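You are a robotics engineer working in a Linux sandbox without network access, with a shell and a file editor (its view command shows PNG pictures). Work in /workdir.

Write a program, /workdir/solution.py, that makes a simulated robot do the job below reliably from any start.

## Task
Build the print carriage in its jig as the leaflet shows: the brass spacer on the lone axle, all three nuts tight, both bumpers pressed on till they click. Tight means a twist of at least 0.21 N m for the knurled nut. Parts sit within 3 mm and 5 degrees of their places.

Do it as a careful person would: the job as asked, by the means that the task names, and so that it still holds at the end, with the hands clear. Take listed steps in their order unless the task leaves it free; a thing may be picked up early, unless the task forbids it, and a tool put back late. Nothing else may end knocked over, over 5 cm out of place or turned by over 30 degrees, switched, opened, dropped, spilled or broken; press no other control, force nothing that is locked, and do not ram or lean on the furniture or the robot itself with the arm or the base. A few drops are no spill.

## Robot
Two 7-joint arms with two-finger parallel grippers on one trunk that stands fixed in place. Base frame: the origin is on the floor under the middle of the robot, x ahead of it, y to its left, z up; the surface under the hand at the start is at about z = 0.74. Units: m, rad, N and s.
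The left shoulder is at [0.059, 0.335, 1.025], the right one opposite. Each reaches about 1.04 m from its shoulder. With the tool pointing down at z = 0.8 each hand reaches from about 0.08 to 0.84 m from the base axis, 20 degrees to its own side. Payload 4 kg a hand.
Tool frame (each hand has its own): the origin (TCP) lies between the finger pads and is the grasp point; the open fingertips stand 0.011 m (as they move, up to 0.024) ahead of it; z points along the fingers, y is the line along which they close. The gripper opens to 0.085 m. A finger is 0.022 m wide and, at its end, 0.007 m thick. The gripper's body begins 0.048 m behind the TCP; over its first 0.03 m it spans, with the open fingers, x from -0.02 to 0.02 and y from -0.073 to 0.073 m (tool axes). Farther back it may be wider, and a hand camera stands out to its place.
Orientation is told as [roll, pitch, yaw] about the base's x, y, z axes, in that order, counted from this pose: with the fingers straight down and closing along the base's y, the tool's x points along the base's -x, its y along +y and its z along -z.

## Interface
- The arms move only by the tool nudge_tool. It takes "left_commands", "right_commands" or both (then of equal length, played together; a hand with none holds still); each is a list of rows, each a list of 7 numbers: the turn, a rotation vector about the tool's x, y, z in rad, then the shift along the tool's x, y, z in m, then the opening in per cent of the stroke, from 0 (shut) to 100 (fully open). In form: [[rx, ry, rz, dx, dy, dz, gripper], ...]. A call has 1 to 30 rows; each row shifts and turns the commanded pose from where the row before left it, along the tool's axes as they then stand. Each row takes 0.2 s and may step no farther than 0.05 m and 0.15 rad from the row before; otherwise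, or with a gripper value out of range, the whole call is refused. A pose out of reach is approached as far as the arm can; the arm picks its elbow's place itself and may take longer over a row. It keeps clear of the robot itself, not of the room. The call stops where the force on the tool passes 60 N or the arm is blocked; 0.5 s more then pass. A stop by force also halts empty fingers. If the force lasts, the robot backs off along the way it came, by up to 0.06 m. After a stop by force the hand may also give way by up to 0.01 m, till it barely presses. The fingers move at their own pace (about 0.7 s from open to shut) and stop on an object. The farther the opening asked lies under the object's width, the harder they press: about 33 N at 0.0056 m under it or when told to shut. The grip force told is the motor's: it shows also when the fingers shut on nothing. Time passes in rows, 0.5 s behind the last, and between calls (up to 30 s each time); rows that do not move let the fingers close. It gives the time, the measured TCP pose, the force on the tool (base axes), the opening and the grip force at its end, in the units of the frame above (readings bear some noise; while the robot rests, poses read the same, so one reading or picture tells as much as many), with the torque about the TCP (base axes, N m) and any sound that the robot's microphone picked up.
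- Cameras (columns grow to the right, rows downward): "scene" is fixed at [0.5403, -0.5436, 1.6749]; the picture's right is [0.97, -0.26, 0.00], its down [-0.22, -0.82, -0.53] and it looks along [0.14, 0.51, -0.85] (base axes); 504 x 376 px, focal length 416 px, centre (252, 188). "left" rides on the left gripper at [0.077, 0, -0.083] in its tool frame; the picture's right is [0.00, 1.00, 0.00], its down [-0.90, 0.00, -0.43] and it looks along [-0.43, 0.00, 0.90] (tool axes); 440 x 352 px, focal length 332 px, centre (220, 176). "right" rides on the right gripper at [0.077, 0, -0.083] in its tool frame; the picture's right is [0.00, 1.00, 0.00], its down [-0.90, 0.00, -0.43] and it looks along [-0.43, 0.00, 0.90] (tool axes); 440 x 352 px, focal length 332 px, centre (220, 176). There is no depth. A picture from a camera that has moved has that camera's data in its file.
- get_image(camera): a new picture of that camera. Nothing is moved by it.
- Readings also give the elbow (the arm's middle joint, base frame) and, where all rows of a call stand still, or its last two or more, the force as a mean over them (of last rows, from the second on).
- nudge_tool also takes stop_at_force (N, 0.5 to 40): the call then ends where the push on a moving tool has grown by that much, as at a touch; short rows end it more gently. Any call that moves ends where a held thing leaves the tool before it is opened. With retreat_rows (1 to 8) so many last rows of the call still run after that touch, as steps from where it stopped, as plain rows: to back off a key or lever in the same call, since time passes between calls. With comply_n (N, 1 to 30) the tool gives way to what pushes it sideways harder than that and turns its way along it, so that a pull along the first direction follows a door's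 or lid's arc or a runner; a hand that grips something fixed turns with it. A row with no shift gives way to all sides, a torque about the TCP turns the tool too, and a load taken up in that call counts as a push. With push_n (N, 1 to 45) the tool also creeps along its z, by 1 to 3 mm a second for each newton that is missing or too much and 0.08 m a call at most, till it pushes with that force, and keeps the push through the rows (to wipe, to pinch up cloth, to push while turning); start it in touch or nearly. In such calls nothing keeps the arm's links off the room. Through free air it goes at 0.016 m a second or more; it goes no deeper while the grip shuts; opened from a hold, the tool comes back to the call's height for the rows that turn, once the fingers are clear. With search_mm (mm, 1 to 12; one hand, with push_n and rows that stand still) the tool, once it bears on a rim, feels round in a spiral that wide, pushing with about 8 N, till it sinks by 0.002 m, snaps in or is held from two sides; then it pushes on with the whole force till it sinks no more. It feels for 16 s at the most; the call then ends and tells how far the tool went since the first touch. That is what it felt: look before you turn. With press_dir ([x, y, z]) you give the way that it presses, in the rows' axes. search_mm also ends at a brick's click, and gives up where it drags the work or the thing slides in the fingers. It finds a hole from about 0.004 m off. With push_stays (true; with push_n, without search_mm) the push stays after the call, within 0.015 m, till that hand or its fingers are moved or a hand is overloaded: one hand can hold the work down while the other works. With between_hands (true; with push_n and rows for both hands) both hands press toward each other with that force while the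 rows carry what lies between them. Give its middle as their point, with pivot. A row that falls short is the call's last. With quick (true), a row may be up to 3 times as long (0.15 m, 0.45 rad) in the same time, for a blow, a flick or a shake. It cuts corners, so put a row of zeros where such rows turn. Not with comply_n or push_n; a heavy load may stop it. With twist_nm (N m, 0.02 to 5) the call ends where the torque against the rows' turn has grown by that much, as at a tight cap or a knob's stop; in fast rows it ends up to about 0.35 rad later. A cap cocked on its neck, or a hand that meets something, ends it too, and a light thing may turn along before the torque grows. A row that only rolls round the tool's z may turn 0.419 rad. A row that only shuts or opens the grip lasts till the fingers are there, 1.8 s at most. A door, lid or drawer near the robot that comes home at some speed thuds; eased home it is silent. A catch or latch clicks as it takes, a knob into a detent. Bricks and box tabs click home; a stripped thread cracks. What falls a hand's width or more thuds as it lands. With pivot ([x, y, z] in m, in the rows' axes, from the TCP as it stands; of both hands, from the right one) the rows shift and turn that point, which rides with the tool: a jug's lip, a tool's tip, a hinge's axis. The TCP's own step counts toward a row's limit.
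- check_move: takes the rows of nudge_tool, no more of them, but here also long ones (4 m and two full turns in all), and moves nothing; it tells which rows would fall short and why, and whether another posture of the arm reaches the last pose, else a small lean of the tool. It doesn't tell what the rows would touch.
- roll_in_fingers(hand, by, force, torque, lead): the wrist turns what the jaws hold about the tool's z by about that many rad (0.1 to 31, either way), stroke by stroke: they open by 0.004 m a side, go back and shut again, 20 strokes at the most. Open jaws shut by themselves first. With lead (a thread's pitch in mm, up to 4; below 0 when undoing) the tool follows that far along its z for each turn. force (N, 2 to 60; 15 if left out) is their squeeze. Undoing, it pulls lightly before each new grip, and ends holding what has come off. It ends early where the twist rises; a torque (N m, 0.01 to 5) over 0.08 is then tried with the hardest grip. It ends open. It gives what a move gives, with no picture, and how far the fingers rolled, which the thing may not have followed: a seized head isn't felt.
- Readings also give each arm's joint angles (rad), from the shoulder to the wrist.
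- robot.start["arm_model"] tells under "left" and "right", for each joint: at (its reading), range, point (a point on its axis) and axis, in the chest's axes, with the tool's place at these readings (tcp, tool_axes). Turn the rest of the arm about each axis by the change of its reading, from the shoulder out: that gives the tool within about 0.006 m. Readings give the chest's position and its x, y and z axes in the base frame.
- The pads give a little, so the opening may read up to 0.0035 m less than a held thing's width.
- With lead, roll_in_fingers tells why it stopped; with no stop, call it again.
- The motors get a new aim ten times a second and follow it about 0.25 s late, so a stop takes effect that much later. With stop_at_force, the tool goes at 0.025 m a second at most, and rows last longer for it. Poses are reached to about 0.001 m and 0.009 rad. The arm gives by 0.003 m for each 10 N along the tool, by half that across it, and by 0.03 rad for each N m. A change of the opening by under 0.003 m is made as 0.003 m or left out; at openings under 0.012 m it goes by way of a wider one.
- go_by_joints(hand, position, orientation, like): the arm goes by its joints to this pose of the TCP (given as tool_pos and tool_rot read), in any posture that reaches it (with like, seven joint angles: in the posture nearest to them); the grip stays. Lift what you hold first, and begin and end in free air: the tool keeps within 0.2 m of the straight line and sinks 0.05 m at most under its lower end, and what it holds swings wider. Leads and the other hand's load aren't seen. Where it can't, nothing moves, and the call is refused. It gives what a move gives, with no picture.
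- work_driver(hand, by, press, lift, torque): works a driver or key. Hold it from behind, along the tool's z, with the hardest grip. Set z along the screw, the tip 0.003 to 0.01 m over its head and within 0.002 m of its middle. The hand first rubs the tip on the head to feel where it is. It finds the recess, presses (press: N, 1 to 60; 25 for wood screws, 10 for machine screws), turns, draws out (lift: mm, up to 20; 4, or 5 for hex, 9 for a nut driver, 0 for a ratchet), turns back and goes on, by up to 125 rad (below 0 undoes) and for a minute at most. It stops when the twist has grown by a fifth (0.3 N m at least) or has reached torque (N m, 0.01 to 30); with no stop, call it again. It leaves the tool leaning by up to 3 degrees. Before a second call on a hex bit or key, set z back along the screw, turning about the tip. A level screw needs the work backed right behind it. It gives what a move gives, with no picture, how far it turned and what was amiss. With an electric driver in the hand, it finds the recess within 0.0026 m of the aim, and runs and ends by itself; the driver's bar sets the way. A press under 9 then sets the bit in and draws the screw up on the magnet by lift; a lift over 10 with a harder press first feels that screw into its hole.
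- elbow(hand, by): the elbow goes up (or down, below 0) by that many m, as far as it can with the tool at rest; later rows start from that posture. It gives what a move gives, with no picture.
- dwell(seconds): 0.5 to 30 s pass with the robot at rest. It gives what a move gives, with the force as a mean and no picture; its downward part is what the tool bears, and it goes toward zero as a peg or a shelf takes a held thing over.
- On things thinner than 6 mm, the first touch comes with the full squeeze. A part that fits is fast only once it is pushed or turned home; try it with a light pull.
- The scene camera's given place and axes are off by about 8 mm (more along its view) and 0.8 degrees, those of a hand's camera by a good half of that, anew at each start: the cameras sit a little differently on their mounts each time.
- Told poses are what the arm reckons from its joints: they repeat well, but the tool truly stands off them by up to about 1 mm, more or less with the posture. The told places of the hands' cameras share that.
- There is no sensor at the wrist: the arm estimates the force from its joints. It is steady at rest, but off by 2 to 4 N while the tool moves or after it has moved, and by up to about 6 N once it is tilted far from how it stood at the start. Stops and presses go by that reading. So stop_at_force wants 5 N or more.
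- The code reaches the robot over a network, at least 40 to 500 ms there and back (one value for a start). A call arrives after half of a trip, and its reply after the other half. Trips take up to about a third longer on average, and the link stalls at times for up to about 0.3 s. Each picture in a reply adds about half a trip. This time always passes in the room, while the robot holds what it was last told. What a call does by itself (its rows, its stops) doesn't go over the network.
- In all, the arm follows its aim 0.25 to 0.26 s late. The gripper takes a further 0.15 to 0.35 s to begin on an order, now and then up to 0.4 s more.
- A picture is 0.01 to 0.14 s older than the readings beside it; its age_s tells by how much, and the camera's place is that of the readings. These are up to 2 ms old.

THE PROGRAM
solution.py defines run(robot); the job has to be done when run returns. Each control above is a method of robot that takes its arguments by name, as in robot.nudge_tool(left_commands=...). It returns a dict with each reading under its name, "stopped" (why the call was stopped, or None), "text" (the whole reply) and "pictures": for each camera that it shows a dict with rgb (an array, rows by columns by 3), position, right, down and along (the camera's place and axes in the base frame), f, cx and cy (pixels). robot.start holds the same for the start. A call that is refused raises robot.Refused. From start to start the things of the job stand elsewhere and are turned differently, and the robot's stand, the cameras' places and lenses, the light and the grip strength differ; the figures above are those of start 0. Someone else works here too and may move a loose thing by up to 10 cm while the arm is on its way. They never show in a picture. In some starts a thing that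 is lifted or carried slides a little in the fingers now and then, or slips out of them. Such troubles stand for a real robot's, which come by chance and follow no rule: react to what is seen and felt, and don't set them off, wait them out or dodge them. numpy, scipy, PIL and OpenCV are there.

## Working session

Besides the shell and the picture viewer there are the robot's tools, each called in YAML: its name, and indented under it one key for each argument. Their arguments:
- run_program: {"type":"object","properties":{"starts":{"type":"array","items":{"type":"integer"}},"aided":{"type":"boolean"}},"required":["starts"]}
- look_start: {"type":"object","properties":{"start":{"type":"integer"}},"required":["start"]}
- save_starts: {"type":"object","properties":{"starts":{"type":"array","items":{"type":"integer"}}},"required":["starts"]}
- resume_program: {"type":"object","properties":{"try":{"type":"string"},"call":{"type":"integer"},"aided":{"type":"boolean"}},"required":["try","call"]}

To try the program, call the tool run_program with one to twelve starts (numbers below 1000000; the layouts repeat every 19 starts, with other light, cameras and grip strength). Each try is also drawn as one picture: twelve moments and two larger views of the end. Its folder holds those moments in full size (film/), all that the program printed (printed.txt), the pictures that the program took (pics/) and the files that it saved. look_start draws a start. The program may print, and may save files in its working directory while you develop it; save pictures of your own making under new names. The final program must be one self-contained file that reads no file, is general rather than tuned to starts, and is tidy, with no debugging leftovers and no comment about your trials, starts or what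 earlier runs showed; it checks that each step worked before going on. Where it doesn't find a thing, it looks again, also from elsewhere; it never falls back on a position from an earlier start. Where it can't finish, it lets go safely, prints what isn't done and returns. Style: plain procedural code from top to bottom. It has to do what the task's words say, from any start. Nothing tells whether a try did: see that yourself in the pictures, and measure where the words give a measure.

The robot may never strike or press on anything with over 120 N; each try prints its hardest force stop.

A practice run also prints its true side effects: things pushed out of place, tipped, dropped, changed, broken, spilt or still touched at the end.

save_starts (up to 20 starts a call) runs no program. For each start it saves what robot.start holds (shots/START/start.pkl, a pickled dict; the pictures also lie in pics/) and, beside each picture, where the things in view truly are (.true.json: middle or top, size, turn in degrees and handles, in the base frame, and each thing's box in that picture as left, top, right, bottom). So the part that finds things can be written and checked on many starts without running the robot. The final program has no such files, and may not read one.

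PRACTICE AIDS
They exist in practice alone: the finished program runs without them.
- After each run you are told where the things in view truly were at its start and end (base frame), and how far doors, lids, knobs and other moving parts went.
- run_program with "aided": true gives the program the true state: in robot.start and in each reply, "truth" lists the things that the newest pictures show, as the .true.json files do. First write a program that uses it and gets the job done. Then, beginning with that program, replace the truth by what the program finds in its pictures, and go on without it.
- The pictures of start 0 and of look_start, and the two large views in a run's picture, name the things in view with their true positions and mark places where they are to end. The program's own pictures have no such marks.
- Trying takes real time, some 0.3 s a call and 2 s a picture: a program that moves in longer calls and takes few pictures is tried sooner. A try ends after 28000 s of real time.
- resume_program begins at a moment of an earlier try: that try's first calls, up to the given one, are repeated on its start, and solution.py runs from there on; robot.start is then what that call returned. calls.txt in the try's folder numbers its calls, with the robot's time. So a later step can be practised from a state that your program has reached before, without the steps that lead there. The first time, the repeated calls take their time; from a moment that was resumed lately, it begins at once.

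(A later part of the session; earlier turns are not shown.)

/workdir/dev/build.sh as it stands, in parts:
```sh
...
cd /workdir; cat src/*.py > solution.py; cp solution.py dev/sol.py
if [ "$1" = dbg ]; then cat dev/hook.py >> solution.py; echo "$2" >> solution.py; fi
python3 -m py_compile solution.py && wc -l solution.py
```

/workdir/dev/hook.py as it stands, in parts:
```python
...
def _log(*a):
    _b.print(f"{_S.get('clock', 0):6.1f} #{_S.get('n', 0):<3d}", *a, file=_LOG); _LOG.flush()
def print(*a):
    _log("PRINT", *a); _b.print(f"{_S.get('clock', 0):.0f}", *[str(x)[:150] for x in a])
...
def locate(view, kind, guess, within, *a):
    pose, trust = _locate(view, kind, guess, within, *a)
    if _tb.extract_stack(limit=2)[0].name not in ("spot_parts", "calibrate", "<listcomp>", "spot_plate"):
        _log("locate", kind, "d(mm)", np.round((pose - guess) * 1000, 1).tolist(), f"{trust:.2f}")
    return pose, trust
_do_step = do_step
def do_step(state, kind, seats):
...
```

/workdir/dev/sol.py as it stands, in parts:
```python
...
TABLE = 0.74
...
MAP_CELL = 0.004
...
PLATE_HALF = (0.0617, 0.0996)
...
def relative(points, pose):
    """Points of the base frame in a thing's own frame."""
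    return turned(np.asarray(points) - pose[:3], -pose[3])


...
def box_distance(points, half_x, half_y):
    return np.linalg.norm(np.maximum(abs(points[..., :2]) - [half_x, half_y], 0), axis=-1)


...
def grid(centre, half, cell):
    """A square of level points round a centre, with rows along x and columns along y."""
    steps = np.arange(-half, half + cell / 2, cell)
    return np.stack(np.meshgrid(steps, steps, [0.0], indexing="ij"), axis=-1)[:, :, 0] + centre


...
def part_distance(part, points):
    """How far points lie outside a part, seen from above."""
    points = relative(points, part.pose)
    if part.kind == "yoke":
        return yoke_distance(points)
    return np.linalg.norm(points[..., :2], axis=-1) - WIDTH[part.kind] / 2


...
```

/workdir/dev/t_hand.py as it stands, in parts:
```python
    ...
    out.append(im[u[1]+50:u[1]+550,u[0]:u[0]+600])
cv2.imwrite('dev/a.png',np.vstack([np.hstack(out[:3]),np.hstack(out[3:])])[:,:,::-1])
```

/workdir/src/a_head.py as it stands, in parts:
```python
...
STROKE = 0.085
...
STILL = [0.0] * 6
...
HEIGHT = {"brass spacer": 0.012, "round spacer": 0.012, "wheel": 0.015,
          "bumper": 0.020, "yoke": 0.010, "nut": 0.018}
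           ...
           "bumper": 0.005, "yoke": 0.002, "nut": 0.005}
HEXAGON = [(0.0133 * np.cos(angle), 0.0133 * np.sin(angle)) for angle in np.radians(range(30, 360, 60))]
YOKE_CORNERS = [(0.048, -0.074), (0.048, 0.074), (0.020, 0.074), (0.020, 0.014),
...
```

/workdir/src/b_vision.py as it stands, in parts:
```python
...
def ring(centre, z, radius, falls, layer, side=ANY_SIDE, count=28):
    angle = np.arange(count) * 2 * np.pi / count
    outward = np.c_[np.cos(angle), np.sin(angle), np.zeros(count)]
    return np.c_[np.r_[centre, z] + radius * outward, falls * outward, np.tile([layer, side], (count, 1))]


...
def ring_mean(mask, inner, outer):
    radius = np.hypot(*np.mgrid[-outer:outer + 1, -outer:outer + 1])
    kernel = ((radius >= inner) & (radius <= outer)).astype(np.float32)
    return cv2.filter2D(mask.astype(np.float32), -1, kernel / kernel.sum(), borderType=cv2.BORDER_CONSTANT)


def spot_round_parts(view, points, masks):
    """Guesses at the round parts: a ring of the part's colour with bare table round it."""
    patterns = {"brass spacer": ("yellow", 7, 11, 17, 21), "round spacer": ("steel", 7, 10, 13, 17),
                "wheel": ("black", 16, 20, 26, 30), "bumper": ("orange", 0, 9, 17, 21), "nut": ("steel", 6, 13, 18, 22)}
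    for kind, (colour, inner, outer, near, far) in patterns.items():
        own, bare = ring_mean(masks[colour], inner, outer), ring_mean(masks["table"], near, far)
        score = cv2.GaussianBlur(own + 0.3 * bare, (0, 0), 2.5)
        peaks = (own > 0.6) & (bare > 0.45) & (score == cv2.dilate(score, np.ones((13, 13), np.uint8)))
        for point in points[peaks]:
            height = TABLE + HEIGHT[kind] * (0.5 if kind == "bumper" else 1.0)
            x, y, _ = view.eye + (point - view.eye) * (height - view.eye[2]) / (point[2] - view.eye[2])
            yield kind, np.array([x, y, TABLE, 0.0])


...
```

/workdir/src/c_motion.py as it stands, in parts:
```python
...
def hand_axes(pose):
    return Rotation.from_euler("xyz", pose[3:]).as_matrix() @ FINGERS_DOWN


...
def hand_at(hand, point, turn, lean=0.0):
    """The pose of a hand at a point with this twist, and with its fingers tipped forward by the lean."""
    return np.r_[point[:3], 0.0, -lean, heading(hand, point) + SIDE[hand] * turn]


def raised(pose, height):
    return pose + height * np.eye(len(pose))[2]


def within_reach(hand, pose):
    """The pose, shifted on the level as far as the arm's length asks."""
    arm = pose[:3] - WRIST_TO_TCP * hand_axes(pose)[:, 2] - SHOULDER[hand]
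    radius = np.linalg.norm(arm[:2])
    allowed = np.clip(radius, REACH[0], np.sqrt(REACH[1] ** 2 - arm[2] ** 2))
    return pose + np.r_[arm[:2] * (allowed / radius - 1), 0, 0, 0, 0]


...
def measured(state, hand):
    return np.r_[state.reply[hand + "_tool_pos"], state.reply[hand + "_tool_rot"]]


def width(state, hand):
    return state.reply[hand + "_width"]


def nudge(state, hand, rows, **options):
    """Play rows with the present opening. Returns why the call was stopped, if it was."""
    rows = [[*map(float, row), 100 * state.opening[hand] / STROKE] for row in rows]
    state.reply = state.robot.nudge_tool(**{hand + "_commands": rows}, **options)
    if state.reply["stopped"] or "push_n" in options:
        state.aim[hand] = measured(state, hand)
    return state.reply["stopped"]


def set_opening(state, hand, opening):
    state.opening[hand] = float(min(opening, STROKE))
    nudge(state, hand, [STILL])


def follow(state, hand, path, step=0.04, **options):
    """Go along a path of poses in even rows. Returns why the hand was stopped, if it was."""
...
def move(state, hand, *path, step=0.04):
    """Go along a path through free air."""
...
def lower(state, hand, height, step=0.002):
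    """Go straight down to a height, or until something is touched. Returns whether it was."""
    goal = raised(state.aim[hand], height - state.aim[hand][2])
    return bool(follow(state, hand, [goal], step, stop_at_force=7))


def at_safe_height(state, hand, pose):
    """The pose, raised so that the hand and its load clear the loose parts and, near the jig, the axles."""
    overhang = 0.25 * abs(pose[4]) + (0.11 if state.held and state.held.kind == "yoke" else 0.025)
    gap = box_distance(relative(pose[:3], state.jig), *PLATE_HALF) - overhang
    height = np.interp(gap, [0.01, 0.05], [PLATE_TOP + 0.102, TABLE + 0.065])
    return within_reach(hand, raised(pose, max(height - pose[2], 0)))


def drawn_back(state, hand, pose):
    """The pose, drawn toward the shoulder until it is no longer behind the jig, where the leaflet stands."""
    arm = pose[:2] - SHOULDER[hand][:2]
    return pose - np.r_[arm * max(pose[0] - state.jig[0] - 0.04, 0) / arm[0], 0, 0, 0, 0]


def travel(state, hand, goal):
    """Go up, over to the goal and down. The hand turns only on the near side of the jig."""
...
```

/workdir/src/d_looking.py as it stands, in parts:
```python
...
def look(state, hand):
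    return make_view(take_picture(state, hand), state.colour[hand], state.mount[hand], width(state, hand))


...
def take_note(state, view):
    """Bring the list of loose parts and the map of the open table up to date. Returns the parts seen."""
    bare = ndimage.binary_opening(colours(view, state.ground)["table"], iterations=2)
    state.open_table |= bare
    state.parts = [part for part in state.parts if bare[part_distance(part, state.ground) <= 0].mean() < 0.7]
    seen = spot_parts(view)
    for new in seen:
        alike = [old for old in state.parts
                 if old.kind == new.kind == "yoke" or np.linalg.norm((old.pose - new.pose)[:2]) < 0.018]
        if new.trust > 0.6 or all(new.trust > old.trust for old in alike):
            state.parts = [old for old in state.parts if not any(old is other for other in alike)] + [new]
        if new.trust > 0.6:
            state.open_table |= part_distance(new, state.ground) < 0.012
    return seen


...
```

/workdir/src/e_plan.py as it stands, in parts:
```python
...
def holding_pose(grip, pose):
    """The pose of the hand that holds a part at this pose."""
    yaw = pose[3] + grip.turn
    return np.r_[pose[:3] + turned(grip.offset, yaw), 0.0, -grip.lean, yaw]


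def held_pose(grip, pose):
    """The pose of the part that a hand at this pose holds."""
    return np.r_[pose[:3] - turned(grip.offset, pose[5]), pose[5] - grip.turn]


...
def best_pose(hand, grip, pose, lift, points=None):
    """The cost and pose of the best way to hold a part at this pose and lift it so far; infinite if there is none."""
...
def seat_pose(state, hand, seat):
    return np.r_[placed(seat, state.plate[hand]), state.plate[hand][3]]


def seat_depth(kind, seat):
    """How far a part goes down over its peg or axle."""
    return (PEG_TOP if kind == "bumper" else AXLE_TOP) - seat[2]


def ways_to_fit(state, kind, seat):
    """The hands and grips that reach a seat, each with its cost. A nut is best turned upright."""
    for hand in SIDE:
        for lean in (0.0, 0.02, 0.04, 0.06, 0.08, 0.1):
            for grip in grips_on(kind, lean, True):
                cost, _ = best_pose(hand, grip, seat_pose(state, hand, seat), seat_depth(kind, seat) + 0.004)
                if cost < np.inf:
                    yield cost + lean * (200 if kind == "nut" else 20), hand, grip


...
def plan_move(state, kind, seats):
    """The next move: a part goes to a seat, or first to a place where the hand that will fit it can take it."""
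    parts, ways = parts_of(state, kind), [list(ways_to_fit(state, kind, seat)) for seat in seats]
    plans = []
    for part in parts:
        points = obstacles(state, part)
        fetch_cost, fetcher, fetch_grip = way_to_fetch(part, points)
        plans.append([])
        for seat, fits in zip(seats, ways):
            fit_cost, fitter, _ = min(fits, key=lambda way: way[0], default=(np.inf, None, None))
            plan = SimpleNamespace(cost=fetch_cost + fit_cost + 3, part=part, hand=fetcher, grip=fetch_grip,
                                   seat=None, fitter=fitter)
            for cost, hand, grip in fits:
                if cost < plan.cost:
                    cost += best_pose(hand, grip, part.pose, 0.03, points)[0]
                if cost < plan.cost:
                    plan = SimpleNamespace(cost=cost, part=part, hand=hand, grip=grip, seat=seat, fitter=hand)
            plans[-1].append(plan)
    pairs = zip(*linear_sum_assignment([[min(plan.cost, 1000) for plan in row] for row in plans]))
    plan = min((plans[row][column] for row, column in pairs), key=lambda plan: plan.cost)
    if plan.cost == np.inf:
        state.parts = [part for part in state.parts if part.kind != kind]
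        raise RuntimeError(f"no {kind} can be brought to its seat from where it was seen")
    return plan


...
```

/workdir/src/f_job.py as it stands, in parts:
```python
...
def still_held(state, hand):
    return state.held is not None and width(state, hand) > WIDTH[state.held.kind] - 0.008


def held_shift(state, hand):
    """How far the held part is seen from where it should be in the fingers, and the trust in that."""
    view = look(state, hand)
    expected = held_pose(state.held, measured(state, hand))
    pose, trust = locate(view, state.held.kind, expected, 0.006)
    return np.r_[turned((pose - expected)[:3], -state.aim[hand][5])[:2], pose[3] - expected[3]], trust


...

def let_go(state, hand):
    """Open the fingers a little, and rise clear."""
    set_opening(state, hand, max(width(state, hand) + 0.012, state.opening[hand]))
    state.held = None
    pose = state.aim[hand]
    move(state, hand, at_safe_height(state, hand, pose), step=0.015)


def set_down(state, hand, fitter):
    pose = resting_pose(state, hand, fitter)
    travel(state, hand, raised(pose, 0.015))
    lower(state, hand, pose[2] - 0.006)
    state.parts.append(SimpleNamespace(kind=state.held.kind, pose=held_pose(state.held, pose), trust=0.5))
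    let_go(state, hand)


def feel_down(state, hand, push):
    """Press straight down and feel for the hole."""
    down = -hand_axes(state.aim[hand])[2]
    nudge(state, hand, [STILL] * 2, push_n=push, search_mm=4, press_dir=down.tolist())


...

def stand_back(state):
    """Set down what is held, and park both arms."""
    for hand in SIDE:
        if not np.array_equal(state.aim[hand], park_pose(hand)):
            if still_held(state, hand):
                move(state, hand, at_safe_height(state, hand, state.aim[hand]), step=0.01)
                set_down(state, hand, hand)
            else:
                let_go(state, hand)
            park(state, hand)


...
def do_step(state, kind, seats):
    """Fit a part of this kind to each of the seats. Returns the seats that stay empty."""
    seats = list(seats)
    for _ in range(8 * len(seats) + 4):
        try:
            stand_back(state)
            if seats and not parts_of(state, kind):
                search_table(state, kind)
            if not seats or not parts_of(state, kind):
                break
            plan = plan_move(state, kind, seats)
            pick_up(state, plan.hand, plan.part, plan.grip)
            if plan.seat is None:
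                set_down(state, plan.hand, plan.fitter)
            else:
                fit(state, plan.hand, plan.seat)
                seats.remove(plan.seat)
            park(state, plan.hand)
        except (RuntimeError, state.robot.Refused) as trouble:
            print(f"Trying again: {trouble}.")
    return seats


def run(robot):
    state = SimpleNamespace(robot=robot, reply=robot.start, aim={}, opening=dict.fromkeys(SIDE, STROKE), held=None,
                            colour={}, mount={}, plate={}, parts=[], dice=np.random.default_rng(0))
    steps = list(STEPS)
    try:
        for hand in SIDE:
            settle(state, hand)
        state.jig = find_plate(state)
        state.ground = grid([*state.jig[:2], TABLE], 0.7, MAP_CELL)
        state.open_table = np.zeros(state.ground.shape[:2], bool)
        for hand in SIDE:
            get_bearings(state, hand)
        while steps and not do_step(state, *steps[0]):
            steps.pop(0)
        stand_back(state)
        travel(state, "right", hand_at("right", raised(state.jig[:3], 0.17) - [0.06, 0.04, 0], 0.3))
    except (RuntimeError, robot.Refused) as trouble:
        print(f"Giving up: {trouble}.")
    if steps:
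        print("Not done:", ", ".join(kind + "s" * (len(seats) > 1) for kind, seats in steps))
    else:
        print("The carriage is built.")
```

```bash
cd /workdir; grep -B8 -A4 "no room" runs/012_start5/log.txt | grep -v "  \. " | cut -c1-420; grep "PLAN_MOVE" runs/012_start5/log.txt | sed -n 4,7p | cut -c1-400; grep -h "stop_at_force" runs/012_start{7,9,12,16}/log.txt | grep "stopped" | awk '{print $1,$2,$5,$6,$11,$16,$17,$18,$20,$24}' | awk '{ if ($5+0 > 0.8025 || ($5+0>0.792 && $5+0<0.799)) print }' | head -30
cat > dev/t_map.py <<'E'
import sys,pickle; sys.path.insert(0,'dev')
from sol import *
tiles=[]
for f in sys.argv[1:]:
    st=SimpleNamespace(**pickle.load(open(f,'rb'))); st.ground=grid([*st.jig[:2],TABLE],.7,MAP_CELL)
    im=np.repeat(st.open_table[...,None]*200,3,2).astype(np.uint8)
    for p in st.parts: im[part_distance(p,st.ground)<=0]=(0,0,255)
    im[box_distance(relative(st.ground,st.jig),*PLATE_HALF)==0]=(255,0,0)
    tiles.append(im[::-1,::-1])
while len(tiles)%4: tiles.append(tiles[0]*0)
cv2.imwrite('dev/a.png',np.vstack([np.hstack(tiles[k:k+4]) for k in range(0,len(tiles),4)]))
E
python3 dev/t_map.py runs/012_start{5,0,9,12,16,8,7,13}/state_wheel.pkl
```

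```text
 273.0 #176 CONFIRM -> {kind=wheel pose=[0.4294, 0.234, 0.74, 0.0948] trust=0.9875} [0.3s]
 274.9 #178 locate wheel d(mm) [-0.0, -0.3, -0.0, -219.5] 0.86
 280.3 #182 locate wheel d(mm) [-0.1, -0.1, -0.0, -69.2] 0.80
 280.3 #182 HELD_SHIFT  left -> ([-0.0001, -0.0001, -0.0692],0.8041) [0.0s]
 280.3 #182 PRINT Trying again: there is no room to set the wheel down.
 283.5 #183 RESTING_POSE  left left -> [0.4301, 0.23, 0.767, 0.0, 0.48, 0.3428] [0.0s]
 194.3 #124 PLAN_MOVE  wheel ((-0.036,0,0.012),(0.034,0.058,0.012),(0.034,-0.058,0.012)) -> {cost=0.01597 part={kind=wheel pose=[0.3788, 0.4114, 0.74, -0.1609] trust=0.8933} hand=left grip={kind=wheel offset=[0.0, 0.0, 0.024] turn=0.5236 lean=0} seat=(0.034,0.058,0.012) fitter=left} [1.3s]
 230.6 #148 PLAN_MOVE  wheel ((-0.036,0,0.012),(0.034,-0.058,0.012)) -> {cost=0.3212 part={kind=wheel pose=[0.6379, 0.178, 0.74, -0.0007] trust=0.8926} hand=left grip={kind=wheel offset=[0.0, 0.0, 0.024] turn=0.5236 lean=0} seat=(-0.036,0,0.012) fitter=left} [0.9s]
 267.4 #172 PLAN_MOVE  wheel ((0.034,-0.058,0.012)) -> {cost=7.02 part={kind=wheel pose=[0.4302, 0.2342, 0.74, -0.1772] trust=0.5867} hand=left grip={kind=wheel offset=[0.0032, 0.0, 0.0266] turn=0.5236 lean=-0.48} seat=None fitter=right} [0.7s]
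 296.1 #190 PLAN_MOVE  wheel ((0.034,-0.058,0.012)) -> {cost=0.3228 part={kind=wheel pose=[0.4276, 0.2291, 0.74, -0.1808] trust=0.5} hand=left grip={kind=wheel offset=[0.0, 0.0, 0.024] turn=0.5236 lean=0} seat=(0.034,-0.058,0.012) fitter=left} [0.1s]
115.0 #69 l 30 0.8181] [-1.9, 1.3, 1.2] 0.0231 16
210.7 #120 l 30 0.8192] [-0.2, -0.2, 3.4] 0.0208 16
259.0 #146 r 26 0.7987] [2.6, 2.7, 1.0] 0.0432 25
542.2 #293 r 16 0.8204] [0.1, 1.9, 2.0] 0.0279 16
136.6 #94 l 30 0.8187] [-0.4, -1.1, 3.4] 0.0205 17
245.2 #162 l 26 0.817] [-0.3, -0.8, 1.3] 0.0439 17
286.9 #188 l 26 0.8172] [-1.0, -1.4, 1.1] 0.0432 17
129.2 #89 l 30 0.8185] [-0.2, 0.7, 2.3] 0.0209 17
213.2 #140 l 26 0.8165] [0.4, 0.5, -0.2] 0.044 17
111.3 #67 l 30 0.8195] [0.5, 0.5, 1.2] 0.0232 16
413.0 #262 r 16 0.8203] [0.7, 0.6, -0.9] 0.0281 16
```

View /workdir/dev/a.png

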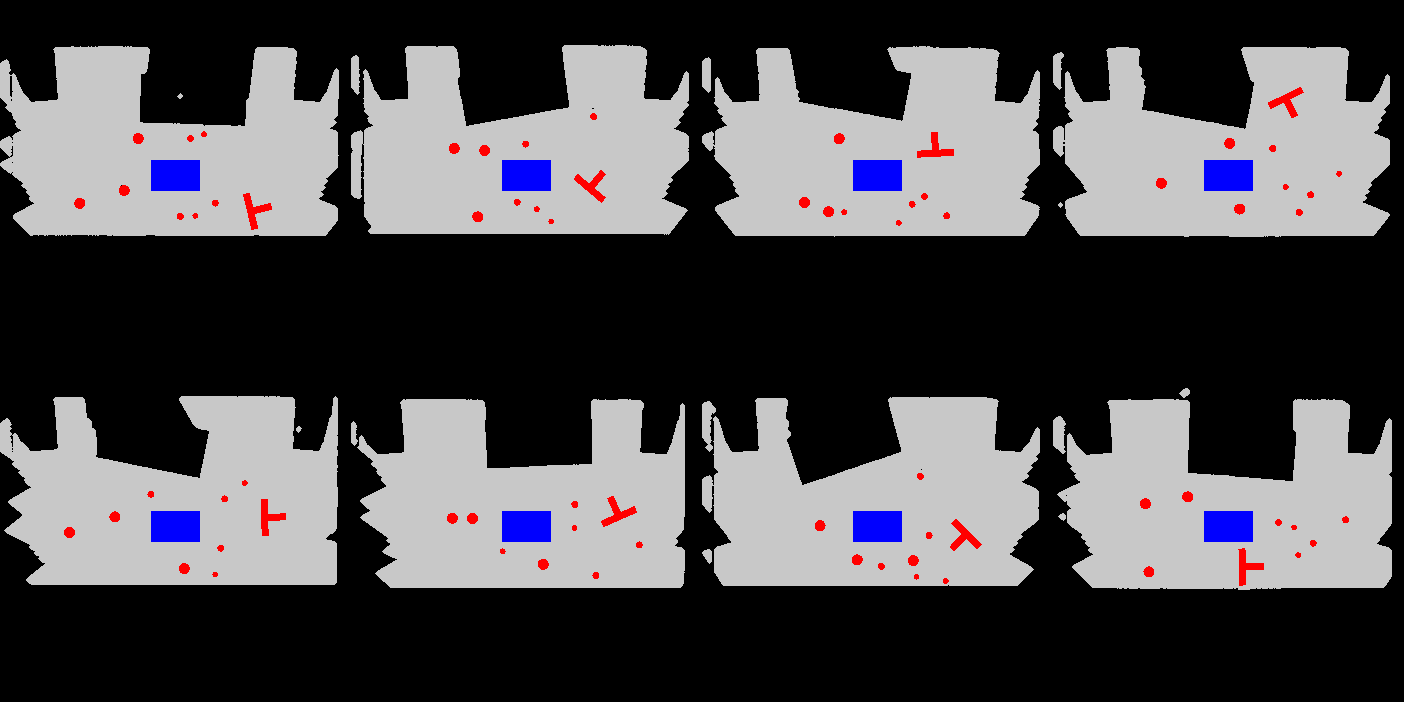

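```bash
cd /workdir; python3 - <<'E'
def sub(p,a,b,n=1):
    s=open(p).read(); assert s.count(a)>=1,(p,a); open(p,'w').write(s.replace(a,b))
def between(p,a,b,new):
    s=open(p).read(); i=s.index(a); j=s.index(b,i); open(p,'w').write(s[:i]+new+s[j:])
sub('src/d_looking.py','''        if new.trust > 0.6:
            state.open_table''','''        if new.trust > 0.6 or new.kind != "yoke":
            state.open_table''')
sub('src/a_head.py','HEXAGON = ','''COLOUR_RING = {"brass spacer": ("yellow", 7, 11), "round spacer": ("steel", 7, 10), "wheel": ("black", 16, 20),
               "bumper": ("orange", 0, 9), "yoke": ("yellow", 0, 12), "nut": ("steel", 6, 13)}      # radii in mm
HEXAGON = ''')
between('src/b_vision.py','    patterns = {"brass spacer"','        score = cv2','''    for kind, clear in (("brass spacer", 17), ("round spacer", 13), ("wheel", 26), ("bumper", 17), ("nut", 18)):
        colour, inner, outer = COLOUR_RING[kind]
        own, bare = ring_mean(masks[colour], inner, outer), ring_mean(masks["table"], clear, clear + 4)
''')
# motion
sub('src/c_motion.py','''    if state.reply["stopped"] or "push_n" in options:
''','''    state.clicked |= "snap" in state.reply["text"] or "click" in state.reply["text"]
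    if state.reply["stopped"] or "push_n" in options:
''')
sub('src/c_motion.py','''def drawn_back(''','''def rise(state, hand):
    """Go up from a touch, and take the pose as it is then measured."""
    follow(state, hand, [at_safe_height(state, hand, state.aim[hand])], 0.012)
    state.aim[hand] = measured(state, hand)


def drawn_back(''')
# plan
sub('src/e_plan.py','''                cost, _ = best_pose(hand, grip, seat_pose(state, hand, seat), seat_depth(kind, seat) + 0.004)
                if cost < np.inf:
                    yield cost + lean * (200 if kind == "nut" else 20), hand, grip
''','''                cost, pose = best_pose(hand, grip, seat_pose(state, hand, seat), seat_depth(kind, seat) + 0.004)
                if cost < np.inf:
                    yield cost + lean * (200 if kind == "nut" else 20), hand, grip, held_pose(grip, pose)
''')
sub('src/e_plan.py','"""The hands and grips that reach a seat, each with its cost. A nut is best turned upright."""','"""The ways to reach a seat: cost, hand, grip and the part\'s pose there. A nut is best turned upright."""')
sub('src/e_plan.py','fit_cost, fitter, _ = min(fits, key=lambda way: way[0], default=(np.inf, None, None))','fit_cost, fitter, *_ = min(fits, key=lambda way: way[0], default=(np.inf, None))')
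sub('src/e_plan.py','for cost, hand, grip in fits:','for cost, hand, grip, goal in fits:')
sub('src/e_plan.py','grip=grip, seat=seat, fitter=hand)','grip=grip, seat=seat, goal=goal)')
# job
between('src/f_job.py','def let_go','def set_down','''def let_go(state, hand):
    """Open the fingers a little, and rise clear."""
    set_opening(state, hand, max(width(state, hand) + 0.012, state.opening[hand]))
    state.held = None
    rise(state, hand)


''')
between('src/f_job.py','def feel_down','def stand_back','''def press(state, hand, push, rows, **options):
    """Press straight down with a force."""
    down = -hand_axes(state.aim[hand])[2]
    nudge(state, hand, [STILL] * rows, push_n=push, press_dir=down.tolist(), **options)


def bring_over(state, hand, pose, depth):
    """Carry the held part to just over its peg or axle, and take up the arm's slack."""
    travel(state, hand, within_reach(hand, raised(pose, depth + 0.012)))
    shift, trust = held_shift(state, hand)
    near = raised(pose, depth + 0.004)
    move(state, hand, near, step=0.003)
    state.aim[hand][[0, 1, 5]] = measured(state, hand)[[0, 1, 5]]
    move(state, hand, near)


def slide_on(state, hand, height, slack):
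    """Lower the held part until it rests with the hand near this height. Where it is caught, feel for the hole."""
    for _ in range(6):
        before = measured(state, hand)[2]
        lower(state, hand, height - 0.006)
        if not still_held(state, hand):
            break
        if measured(state, hand)[2] < height + slack:
            return
        if measured(state, hand)[2] > before - 0.002:
            press(state, hand, 12, 2, search_mm=4)
    raise RuntimeError(f"the {state.held.kind} does not go down onto its seat")


def press_home(state, hand, pose):
    """Press a bumper down its peg until it clicks: first in the fingers, then with the shut fingertips."""
    for push in (25, 42):
        if not state.clicked:
            press(state, hand, push, 8)
    for push in (30, 45):
        if not state.clicked:
            let_go(state, hand)
            set_opening(state, hand, 0.0)
            move(state, hand, raised(pose, 0.025), step=0.01)
            lower(state, hand, pose[2] + 0.012)
            press(state, hand, push, 12)
    if not state.clicked:
        print("The bumper has not clicked.")


def screw_down(state, hand):
    """Turn a nut down its thread until it is tight."""
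    rolled = 0.0
    for _ in range(6):
        state.reply = state.robot.roll_in_fingers(hand=hand, by=31, lead=1.25, torque=0.38)
        rolled += state.reply["fingers rolled"]
        if state.reply["stopped"]:
            break
    state.aim[hand], state.opening[hand], state.held = measured(state, hand), width(state, hand), None
    if rolled < 20 or not state.reply["stopped"]:
        raise RuntimeError("the nut does not run down its thread")


def seen_seated(state, hand, kind, seat):
    """Whether a picture shows a part of this kind on the seat."""
    pose = seat_pose(state, hand, seat)
    state.opening[hand] = STROKE
    travel(state, hand, within_reach(hand, hand_at(hand, raised(pose[:3], 0.08), 0.4)))
    view = look(state, hand)
    seen, trust = locate(view, kind, pose, 0.004)
    colour, inner, outer = COLOUR_RING[kind]
    face = ring(pose[:2], pose[2] + HEIGHT[kind], (inner + outer) / 2000, 0, 0)[None, :, :3]
    return colours(view, face)[colour].mean() > 0.4 and trust > 0.3 and np.linalg.norm((seen - pose)[:2]) < 0.003


def fit(state, hand, seat, goal):
    kind, pose = state.held.kind, holding_pose(state.held, goal)
    bring_over(state, hand, pose, seat_depth(kind, seat))
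    state.clicked = False
    slide_on(state, hand, pose[2], {"bumper": 0.008, "nut": 0.02}.get(kind, 0.01))
    if kind == "bumper":
        press_home(state, hand, pose)
    if kind == "nut":
        screw_down(state, hand)
    let_go(state, hand)
    if not seen_seated(state, hand, kind, seat):
        print(f"The {kind} is not seen on its seat.")


''')
sub('src/f_job.py','                move(state, hand, at_safe_height(state, hand, state.aim[hand]), step=0.01)\n','                rise(state, hand)\n')
sub('src/f_job.py','fit(state, plan.hand, plan.seat)','fit(state, plan.hand, plan.seat, plan.goal)')
sub('src/f_job.py','colour={}, mount={}','clicked=False, colour={}, mount={}')
sub('dev/hook.py','_do_step = do_step','''_colours = colours
def colours(view, points):
    r = _colours(view, points)
    if points.shape[0] == 1: _log("colours", {k: round(float(v.mean()), 2) for k, v in r.items() if v.any()})
    return r
_do_step = do_step''')
E
dev/build.sh dbg
```

```text
1093 solution.py
```

run_program:
  starts: [9,1,3,4,6,10,11,14]
  aided: true

```text
start 9: the program ran to its end; ended at 1175 s after 408 calls; force stops 0; side effects: none; picture: runs/013_start9/film.png
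truly, at the start (base frame, m): round wheel spacer middle [0.762, 0.27, 0.746], turned 168.0 degrees; guide wheel middle [0.835, 0.182, 0.747], turned 25.0 degrees; round wheel spacer middle [0.668, 0.237, 0.746], turned -84.0 degrees; guide wheel middle [0.581, 0.322, 0.747], turned 132.0 degrees; hex wheel spacer middle [0.56, 0.036, 0.746], turned 106.0 degrees; guide wheel middle [0.545, 0.225, 0.747], turned -102.0 degrees; wheel yoke middle [0.815, -0.2, 0.745], turned 93.0 degrees; knurled nut middle [0.576, -0.109, 0.749], turned 172.0 degrees; knurled nut middle [0.606, -0.158, 0.749], turned -79.0 degrees; knurled nut middle [0.529, -0.248, 0.749], turned -156.0 degrees; end bumper middle [0.543, 0.163, 0.75], turned -154.0 degrees; end bumper middle [0.5, -0.055, 0.75], turned -112.0 degrees; carriage plate middle [0.69, 0.03, 0.783], turned -90.0 degrees
truly, at the end (base frame, m): guide wheel middle [0.724, -0.029, 0.783], turned -8.0 degrees; guide wheel middle [0.725, 0.087, 0.783], turned 117.0 degrees; guide wheel middle [0.655, 0.029, 0.783], turned -145.0 degrees; wheel yoke middle [0.689, 0.03, 0.8], turned -90.0 degrees; knurled nut middle [0.724, 0.087, 0.814], turned 177.0 degrees; knurled nut middle [0.724, -0.029, 0.814], turned -88.0 degrees; knurled nut middle [0.654, 0.03, 0.814], turned -105.0 degrees; end bumper middle [0.654, 0.108, 0.774], turned -155.0 degrees; end bumper middle [0.654, -0.048, 0.774], turned 45.0 degrees; carriage plate middle [0.69, 0.029, 0.783], turned -90.0 degrees; leaflet middle [1.039, 0.118, 0.873], turned -101.0 degrees
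253 The wheel is not seen on its seat.
1175 The carriage is built.

start 1: the program ran to its end; ended at 1108 s after 366 calls; force stops 0; side effects: none; picture: runs/013_start1/film.png
truly, at the start (base frame, m): round wheel spacer middle [0.505, 0.422, 0.746], turned 8.0 degrees; guide wheel middle [0.519, 0.28, 0.747], turned 102.0 degrees; round wheel spacer middle [0.588, 0.335, 0.746], turned -96.0 degrees; guide wheel middle [0.422, 0.098, 0.747], turned -135.0 degrees; hex wheel spacer middle [0.448, 0.284, 0.746], turned -48.0 degrees; guide wheel middle [0.726, 0.135, 0.747], turned 175.0 degrees; wheel yoke middle [0.775, -0.21, 0.745], turned 108.0 degrees; knurled nut middle [0.467, -0.061, 0.749], turned -41.0 degrees; knurled nut middle [0.415, -0.2, 0.749], turned 38.0 degrees; knurled nut middle [0.717, -0.038, 0.749], turned -78.0 degrees; end bumper middle [0.723, 0.034, 0.75], turned 166.0 degrees; end bumper middle [0.449, -0.368, 0.75], turned -86.0 degrees; carriage plate middle [0.59, 0.08, 0.783], turned -90.0 degrees
truly, at the end (base frame, m): guide wheel middle [0.624, 0.138, 0.783], turned 89.0 degrees; guide wheel middle [0.554, 0.081, 0.783], turned -178.0 degrees; guide wheel middle [0.623, 0.023, 0.783], turned 38.0 degrees; wheel yoke middle [0.588, 0.081, 0.8], turned -90.0 degrees; knurled nut middle [0.624, 0.138, 0.814], turned -29.0 degrees; knurled nut middle [0.624, 0.022, 0.814], turned -166.0 degrees; knurled nut middle [0.554, 0.08, 0.814], turned -75.0 degrees; end bumper middle [0.554, 0.158, 0.774], turned 165.0 degrees; end bumper middle [0.554, 0.002, 0.774], turned -41.0 degrees; carriage plate middle [0.59, 0.08, 0.783], turned -90.0 degrees; leaflet middle [0.928, 0.132, 0.873], turned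 -73.0 degrees
1108 The carriage is built.

start 3: the program ran to its end; ended at 1080 s after 351 calls; force stops 0; side effects: none; picture: runs/013_start3/film.png
truly, at the start (base frame, m): round wheel spacer middle [0.697, 0.044, 0.746], turned -98.0 degrees; guide wheel middle [0.41, 0.172, 0.747], turned 115.0 degrees; round wheel spacer middle [0.643, 0.21, 0.746], turned -23.0 degrees; guide wheel middle [0.534, 0.31, 0.747], turned 26.0 degrees; hex wheel spacer middle [0.494, 0.236, 0.746], turned -177.0 degrees; guide wheel middle [0.696, 0.126, 0.747], turned 125.0 degrees; wheel yoke middle [0.67, -0.362, 0.745], turned 94.0 degrees; knurled nut middle [0.439, -0.096, 0.749], turned 110.0 degrees; knurled nut middle [0.474, -0.234, 0.749], turned -61.0 degrees; knurled nut middle [0.52, -0.377, 0.749], turned -70.0 degrees; end bumper middle [0.54, -0.191, 0.75], turned -102.0 degrees; end bumper middle [0.736, -0.045, 0.75], turned -88.0 degrees; carriage plate middle [0.59, -0.02, 0.783], turned -90.0 degrees
truly, at the end (base frame, m): guide wheel middle [0.624, 0.038, 0.783], turned -36.0 degrees; guide wheel middle [0.554, -0.02, 0.783], turned -4.0 degrees; guide wheel middle [0.623, -0.078, 0.783], turned 95.0 degrees; wheel yoke middle [0.589, -0.02, 0.8], turned -90.0 degrees; knurled nut middle [0.624, -0.078, 0.814], turned 93.0 degrees; knurled nut middle [0.624, 0.038, 0.814], turned -53.0 degrees; knurled nut middle [0.554, -0.02, 0.814], turned -46.0 degrees; end bumper middle [0.554, 0.058, 0.774], turned -29.0 degrees; end bumper middle [0.554, -0.098, 0.774], turned -87.0 degrees; carriage plate middle [0.59, -0.02, 0.783], turned -90.0 degrees; leaflet middle [0.921, -0.022, 0.873], turned -100.0 degrees
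1080 The carriage is built.

start 4: the program ran to its end; ended at 1914 s after 909 calls; force stops 0; side effects: none; picture: runs/013_start4/film.png
truly, at the start (base frame, m): round wheel spacer middle [0.696, 0.181, 0.746], turned -76.0 degrees; guide wheel middle [0.65, 0.302, 0.747], turned 7.0 degrees; round wheel spacer middle [0.421, 0.053, 0.746], turned 140.0 degrees; guide wheel middle [0.633, 0.175, 0.747], turned 74.0 degrees; hex wheel spacer middle [0.503, 0.246, 0.746], turned 62.0 degrees; guide wheel middle [0.522, 0.16, 0.747], turned 157.0 degrees; wheel yoke middle [0.686, -0.295, 0.745], turned 38.0 degrees; knurled nut middle [0.743, -0.035, 0.749], turned 121.0 degrees; knurled nut middle [0.404, -0.428, 0.749], turned -19.0 degrees; knurled nut middle [0.545, -0.439, 0.749], turned 19.0 degrees; end bumper middle [0.431, -0.038, 0.75], turned -92.0 degrees; end bumper middle [0.763, -0.101, 0.75], turned -90.0 degrees; carriage plate middle [0.59, -0.02, 0.783], turned -90.0 degrees
truly, at the end (base frame, m): 
469 Trying again: the right hand was stopped on its way: stopped in row 11 (right hand): the held thing left the tool; the commanded pose is now the measu
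498 Trying again: the yoke has to be taken another way.
782 Trying again: the right hand was stopped on its way: stopped in row 4 (right hand): the held thing left the tool; the commanded pose is now the measur
1122 Trying again: the nut is no longer where it was seen.
1166 Trying again: the nut is no longer where it was seen.
1183 Trying again: the nut is no longer where it was seen.
1201 Trying again: the nut is no longer where it was seen.
1218 Trying again: the nut is no longer where it was seen.
1262 Trying again: the nut is no longer where it was seen.
1279 Trying again: the nut is no longer where it was seen.
1366 Trying again: the nut is no longer where it was seen.
1411 Trying again: the nut is no longer where it was seen.
1497 Trying again: the nut is no longer where it was seen.
1514 Trying again: the nut is no longer where it was seen.
1531 Trying again: the nut is no longer where it was seen.
1592 Trying again: the nut is no longer where it was seen.
1609 Trying again: the nut is no longer where it was seen.
1626 Trying again: the nut is no longer where it was seen.
1670 Trying again: the nut is no longer where it was seen.
1688 Trying again: the nut is no longer where it was seen.
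1705 Trying again: the nut is no longer where it was seen.
1722 Trying again: the nut is no longer where it was seen.
1740 Trying again: the nut is no longer where it was seen.
1756 Trying again: the nut is no longer where it was seen.
1773 Trying again: the nut is no longer where it was seen.
1860 Trying again: the nut is no longer where it was seen.
1905 Trying again: the nut is no longer where it was seen.
1914 Not done: nuts

start 6: the program ran to its end; ended at 1157 s after 363 calls; force stops 0; side effects: none; picture: runs/013_start6/film.png
truly, at the start (base frame, m): round wheel spacer middle [0.39, -0.01, 0.746], turned 37.0 degrees; guide wheel middle [0.581, 0.334, 0.747], turned 163.0 degrees; round wheel spacer middle [0.408, 0.226, 0.746], turned 104.0 degrees; guide wheel middle [0.364, 0.359, 0.747], turned -174.0 degrees; hex wheel spacer middle [0.304, 0.058, 0.746], turned -100.0 degrees; guide wheel middle [0.547, 0.243, 0.747], turned -4.0 degrees; wheel yoke middle [0.469, -0.395, 0.745], turned 156.0 degrees; knurled nut middle [0.32, -0.003, 0.749], turned 103.0 degrees; knurled nut middle [0.345, -0.088, 0.749], turned -144.0 degrees; knurled nut middle [0.394, -0.212, 0.749], turned -166.0 degrees; end bumper middle [0.643, -0.371, 0.75], turned 169.0 degrees; end bumper middle [0.295, -0.151, 0.75], turned 138.0 degrees; carriage plate middle [0.49, -0.02, 0.783], turned -90.0 degrees
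truly, at the end (base frame, m): guide wheel middle [0.525, 0.038, 0.783], turned 131.0 degrees; guide wheel middle [0.454, -0.019, 0.783], turned 130.0 degrees; guide wheel middle [0.524, -0.078, 0.783], turned -38.0 degrees; wheel yoke middle [0.488, -0.02, 0.8], turned -90.0 degrees; knurled nut middle [0.524, 0.038, 0.814], turned 108.0 degrees; knurled nut middle [0.454, -0.02, 0.814], turned -167.0 degrees; knurled nut middle [0.524, -0.078, 0.814], turned -175.0 degrees; end bumper middle [0.454, 0.058, 0.774], turned -149.0 degrees; end bumper middle [0.454, -0.098, 0.774], turned -42.0 degrees; carriage plate middle [0.49, -0.02, 0.783], turned -90.0 degrees; leaflet middle [0.829, 0.057, 0.873], turned -101.0 degrees
264 Trying again: the wheel is not between the fingers.
1157 The carriage is built.

start 10: the program ran to its end; ended at 1090 s after 379 calls; force stops 0; side effects: none; picture: runs/013_start10/film.png
truly, at the start (base frame, m): round wheel spacer middle [0.597, 0.285, 0.746], turned -163.0 degrees; guide wheel middle [0.521, 0.302, 0.747], turned 69.0 degrees; round wheel spacer middle [0.697, 0.187, 0.746], turned 149.0 degrees; guide wheel middle [0.416, 0.273, 0.747], turned -152.0 degrees; hex wheel spacer middle [0.399, 0.16, 0.746], turned -82.0 degrees; guide wheel middle [0.478, 0.417, 0.747], turned -19.0 degrees; wheel yoke middle [0.621, -0.33, 0.745], turned -35.0 degrees; knurled nut middle [0.478, -0.186, 0.749], turned -162.0 degrees; knurled nut middle [0.485, -0.31, 0.749], turned 76.0 degrees; knurled nut middle [0.469, -0.259, 0.749], turned -99.0 degrees; end bumper middle [0.764, -0.171, 0.75], turned 165.0 degrees; end bumper middle [0.464, -0.011, 0.75], turned 162.0 degrees; carriage plate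 middle [0.59, 0.03, 0.783], turned -90.0 degrees
truly, at the end (base frame, m): guide wheel middle [0.624, -0.029, 0.783], turned 37.0 degrees; round wheel spacer middle [0.625, -0.028, 0.77], turned 119.0 degrees; guide wheel middle [0.554, 0.029, 0.783], turned 129.0 degrees; guide wheel middle [0.624, 0.087, 0.783], turned -49.0 degrees; wheel yoke middle [0.589, 0.029, 0.8], turned -90.0 degrees; knurled nut middle [0.554, 0.029, 0.814], turned -156.0 degrees; knurled nut middle [0.624, 0.087, 0.814], turned 101.0 degrees; knurled nut middle [0.624, -0.029, 0.814], turned -69.0 degrees; end bumper middle [0.554, -0.049, 0.774], turned -179.0 degrees; end bumper middle [0.554, 0.107, 0.774], turned 174.0 degrees; carriage plate middle [0.59, 0.029, 0.783], turned -90.0 degrees; leaflet middle [0.916, 0.062, 0.873], turned -96.0 degrees
216 The wheel is not seen on its seat.
251 The wheel is not seen on its seat.
270 Trying again: the left hand was stopped on its way: stopped in row 5 (left hand): the held thing left the tool; the commanded pose is now the measured
1090 The carriage is built.

start 11: the program ran to its end; ended at 990 s after 457 calls; force stops 0; side effects: none; picture: runs/013_start11/film.png
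truly, at the start (base frame, m): round wheel spacer middle [0.67, 0.36, 0.746], turned -55.0 degrees; guide wheel middle [0.751, 0.458, 0.747], turned 2.0 degrees; round wheel spacer middle [0.578, 0.287, 0.746], turned -19.0 degrees; guide wheel middle [0.507, 0.38, 0.747], turned -123.0 degrees; hex wheel spacer middle [0.509, 0.1, 0.746], turned 112.0 degrees; guide wheel middle [0.524, 0.264, 0.747], turned 98.0 degrees; wheel yoke middle [0.58, -0.178, 0.745], turned -50.0 degrees; knurled nut middle [0.549, -0.324, 0.749], turned -97.0 degrees; knurled nut middle [0.484, 0.044, 0.749], turned -21.0 degrees; knurled nut middle [0.49, -0.025, 0.749], turned 82.0 degrees; end bumper middle [0.719, -0.289, 0.75], turned 100.0 degrees; end bumper middle [0.462, -0.094, 0.75], turned 168.0 degrees; carriage plate middle [0.64, 0.08, 0.783], turned -90.0 degrees
truly, at the end (base frame, m): 
209 The wheel is not seen on its seat.
224 Trying again: the fingers did not close squarely on the wheel.
235 Trying again: the wheel is no longer where it was seen.
270 The wheel is not seen on its seat.
458 Trying again: the right hand was stopped on its way: stopped in row 6 (right hand): the held thing left the tool; the commanded pose is now the measur
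990 Not done: nuts

start 14: the program ran to its end; ended at 1227 s after 378 calls; force stops 0; side effects: none; picture: runs/013_start14/film.png
truly, at the start (base frame, m): round wheel spacer middle [0.713, 0.472, 0.746], turned 103.0 degrees; guide wheel middle [0.547, 0.382, 0.747], turned 49.0 degrees; round wheel spacer middle [0.489, 0.272, 0.746], turned -87.0 degrees; guide wheel middle [0.768, 0.268, 0.747], turned 4.0 degrees; hex wheel spacer middle [0.505, 0.206, 0.746], turned 105.0 degrees; guide wheel middle [0.62, 0.272, 0.747], turned 97.0 degrees; wheel yoke middle [0.73, -0.292, 0.745], turned 46.0 degrees; knurled nut middle [0.485, -0.066, 0.749], turned 178.0 degrees; knurled nut middle [0.779, 0.073, 0.749], turned 51.0 degrees; knurled nut middle [0.576, -0.163, 0.749], turned 18.0 degrees; end bumper middle [0.448, -0.227, 0.75], turned -168.0 degrees; end bumper middle [0.497, 0.11, 0.75], turned 107.0 degrees; carriage plate middle [0.64, 0.08, 0.783], turned -90.0 degrees
truly, at the end (base frame, m): guide wheel middle [0.674, 0.022, 0.783], turned 65.0 degrees; guide wheel middle [0.604, 0.08, 0.783], turned -11.0 degrees; guide wheel middle [0.674, 0.138, 0.783], turned 81.0 degrees; wheel yoke middle [0.639, 0.079, 0.8], turned -90.0 degrees; knurled nut middle [0.604, 0.08, 0.814], turned 179.0 degrees; knurled nut middle [0.674, 0.138, 0.814], turned 9.0 degrees; knurled nut middle [0.674, 0.022, 0.814], turned 5.0 degrees; end bumper middle [0.604, 0.002, 0.774], turned 11.0 degrees; end bumper middle [0.604, 0.158, 0.774], turned 105.0 degrees; carriage plate middle [0.64, 0.08, 0.783], turned -90.0 degrees; leaflet middle [0.999, 0.071, 0.873], turned -90.0 degrees
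167 Trying again: the round spacer is not between the fingers.
326 The wheel is not seen on its seat.
1227 The carriage is built.
```

```bash
cd /workdir
for s in 4 10 11; do echo "== $s"; grep -B3 -A3 "nudge.*left the tool" runs/013_start$s/log.txt | cut -c1-200 | grep -v PRINT; done; grep -h -B2 "SEEN_SEATED.*False" runs/013_start*/log.txt | grep -v SEEN | cut -c1-120 | head -14
```

```text
== 4
 464.1 #263 locate yoke d(mm) [0.0, -0.7, -0.0, 5.6] 0.83
 464.1 #263 HELD_SHIFT  right -> ([-0.0006, 0.0004, 0.0056],0.8293) [0.0s]
 466.1 #264   . nudge r 3  [0.682, -0.2902, 0.8046] [0.0, 0.003, 2.229] F [-0.1, 1.0, -0.9] w 0.0281
 469.0 #265   . nudge r 30  [0.6195, -0.2125, 0.8663] [0.005, 0.0, -2.838] F [0.3, 0.4, -0.1] w 0.0 heard: thud stopped in row 11 (right hand): the held thing left the tool; the commanded pose is now 
 470.4 #266   . nudge r 1  [0.6194, -0.2124, 0.8661] [0.005, 0.0, -2.836] F [0.5, 0.7, -0.7] w 0.0119
 471.7 #267   . nudge r 2  [0.6194, -0.2124, 0.8661] [0.005, 0.0, -2.836] F [0.5, 0.8, -0.6] w 0.0119
--
 778.9 #342 locate nut d(mm) [-0.3, 0.5, 0.0, -0.7] 0.98
 778.9 #342 HELD_SHIFT  right -> ([0.0001, -0.0006, -0.0007],0.9778) [0.0s]
 780.9 #343   . nudge r 3  [0.4036, -0.4281, 0.8056] [0.0, -0.002, -2.747] F [-0.4, -0.2, -1.4] w 0.0273
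 782.4 #344   . nudge r 21  [0.4382, -0.3723, 0.8051] [0.0, -0.007, -2.262] F [0.0, -1.4, -0.4] w 0.0 stopped in row 4 (right hand): the held thing left the tool; the commanded pose is now the measure
 783.8 #345   . nudge r 1  [0.4384, -0.3721, 0.805] [0.0, -0.007, -2.26] F [-0.1, -0.9, -0.8] w 0.0119
 785.0 #346   . nudge r 2  [0.4384, -0.3721, 0.805] [0.0, -0.007, -2.26] F [-0.1, -0.9, -1.0] w 0.0119
== 10
 267.2 #183 locate wheel d(mm) [0.2, 0.0, 0.0, -22.7] 0.88
 267.2 #183 HELD_SHIFT  left -> ([-0.0002, -0.0001, -0.0227],0.8759) [0.0s]
 268.7 #184   . nudge l 4  [0.4168, 0.2722, 0.8048] [0.003, -0.002, 2.583] F [0.6, -0.9, -1.2] w 0.0437
 270.0 #185   . nudge l 22  [0.4433, 0.2257, 0.805] [0.0, -0.005, 2.002] F [0.6, 0.5, -1.2] w 0.0328 stopped in row 5 (left hand): the held thing left the tool; the commanded pose is now the measured 
 271.4 #186   . nudge l 1  [0.4434, 0.2256, 0.8049] [0.0, -0.004, 2.004] F [-0.2, -0.5, -1.4] w 0.0445
 272.4 #187   . nudge l 2  [0.4434, 0.2257, 0.8049] [0.0, -0.004, 2.004] F [-0.2, -0.4, -1.4] w 0.0445
== 11
 455.1 #316 locate nut d(mm) [-0.1, -0.4, 0.0, 0.7] 0.93
 455.1 #316 HELD_SHIFT  right -> ([-0.0, -0.0004, 0.0007],0.9333) [0.0s]
 456.3 #317   . nudge r 3  [0.5481, -0.3228, 0.8044] [-0.003, -0.002, -0.265] F [0.3, 0.6, 0.7] w 0.0275
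 457.8 #318   . nudge r 14  [0.5986, -0.1822, 0.8045] [-0.009, 0.005, -0.11] F [0.4, 0.1, 2.0] w 0.0 stopped in row 6 (right hand): the held thing left the tool; the commanded pose is now the measured
 459.1 #319   . nudge r 1  [0.5987, -0.1819, 0.8045] [-0.007, 0.004, -0.11] F [1.1, 0.8, 1.7] w 0.012
 460.1 #320   . nudge r 2  [0.5987, -0.1819, 0.8045] [-0.007, 0.004, -0.11] F [1.1, 1.0, 1.8] w 0.012
 215.5 #147 locate wheel d(mm) [-0.0, 0.4, 0.0, 0.2] 0.88
 215.5 #147 colours {'seen': 1.0, 'steel': 1.0, 'black': 0.29}
--
 250.7 #171 locate wheel d(mm) [0.6, -0.3, 0.0, -0.1] 0.88
 250.7 #171 colours {'seen': 1.0, 'steel': 1.0, 'black': 0.36}
--
 208.7 #143 locate wheel d(mm) [-0.1, 0.2, 0.0, 0.1] 0.86
 208.7 #143 colours {'seen': 1.0, 'steel': 1.0, 'black': 0.21}
--
 270.2 #188 locate wheel d(mm) [0.3, -0.3, 0.0, -0.3] 0.86
 270.2 #188 colours {'seen': 1.0, 'steel': 1.0, 'black': 0.14}
--
 326.1 #202 locate wheel d(mm) [0.5, -0.1, 0.0, 0.0] 0.85
 326.1 #202 colours {'seen': 1.0, 'steel': 1.0, 'black': 0.39}
```

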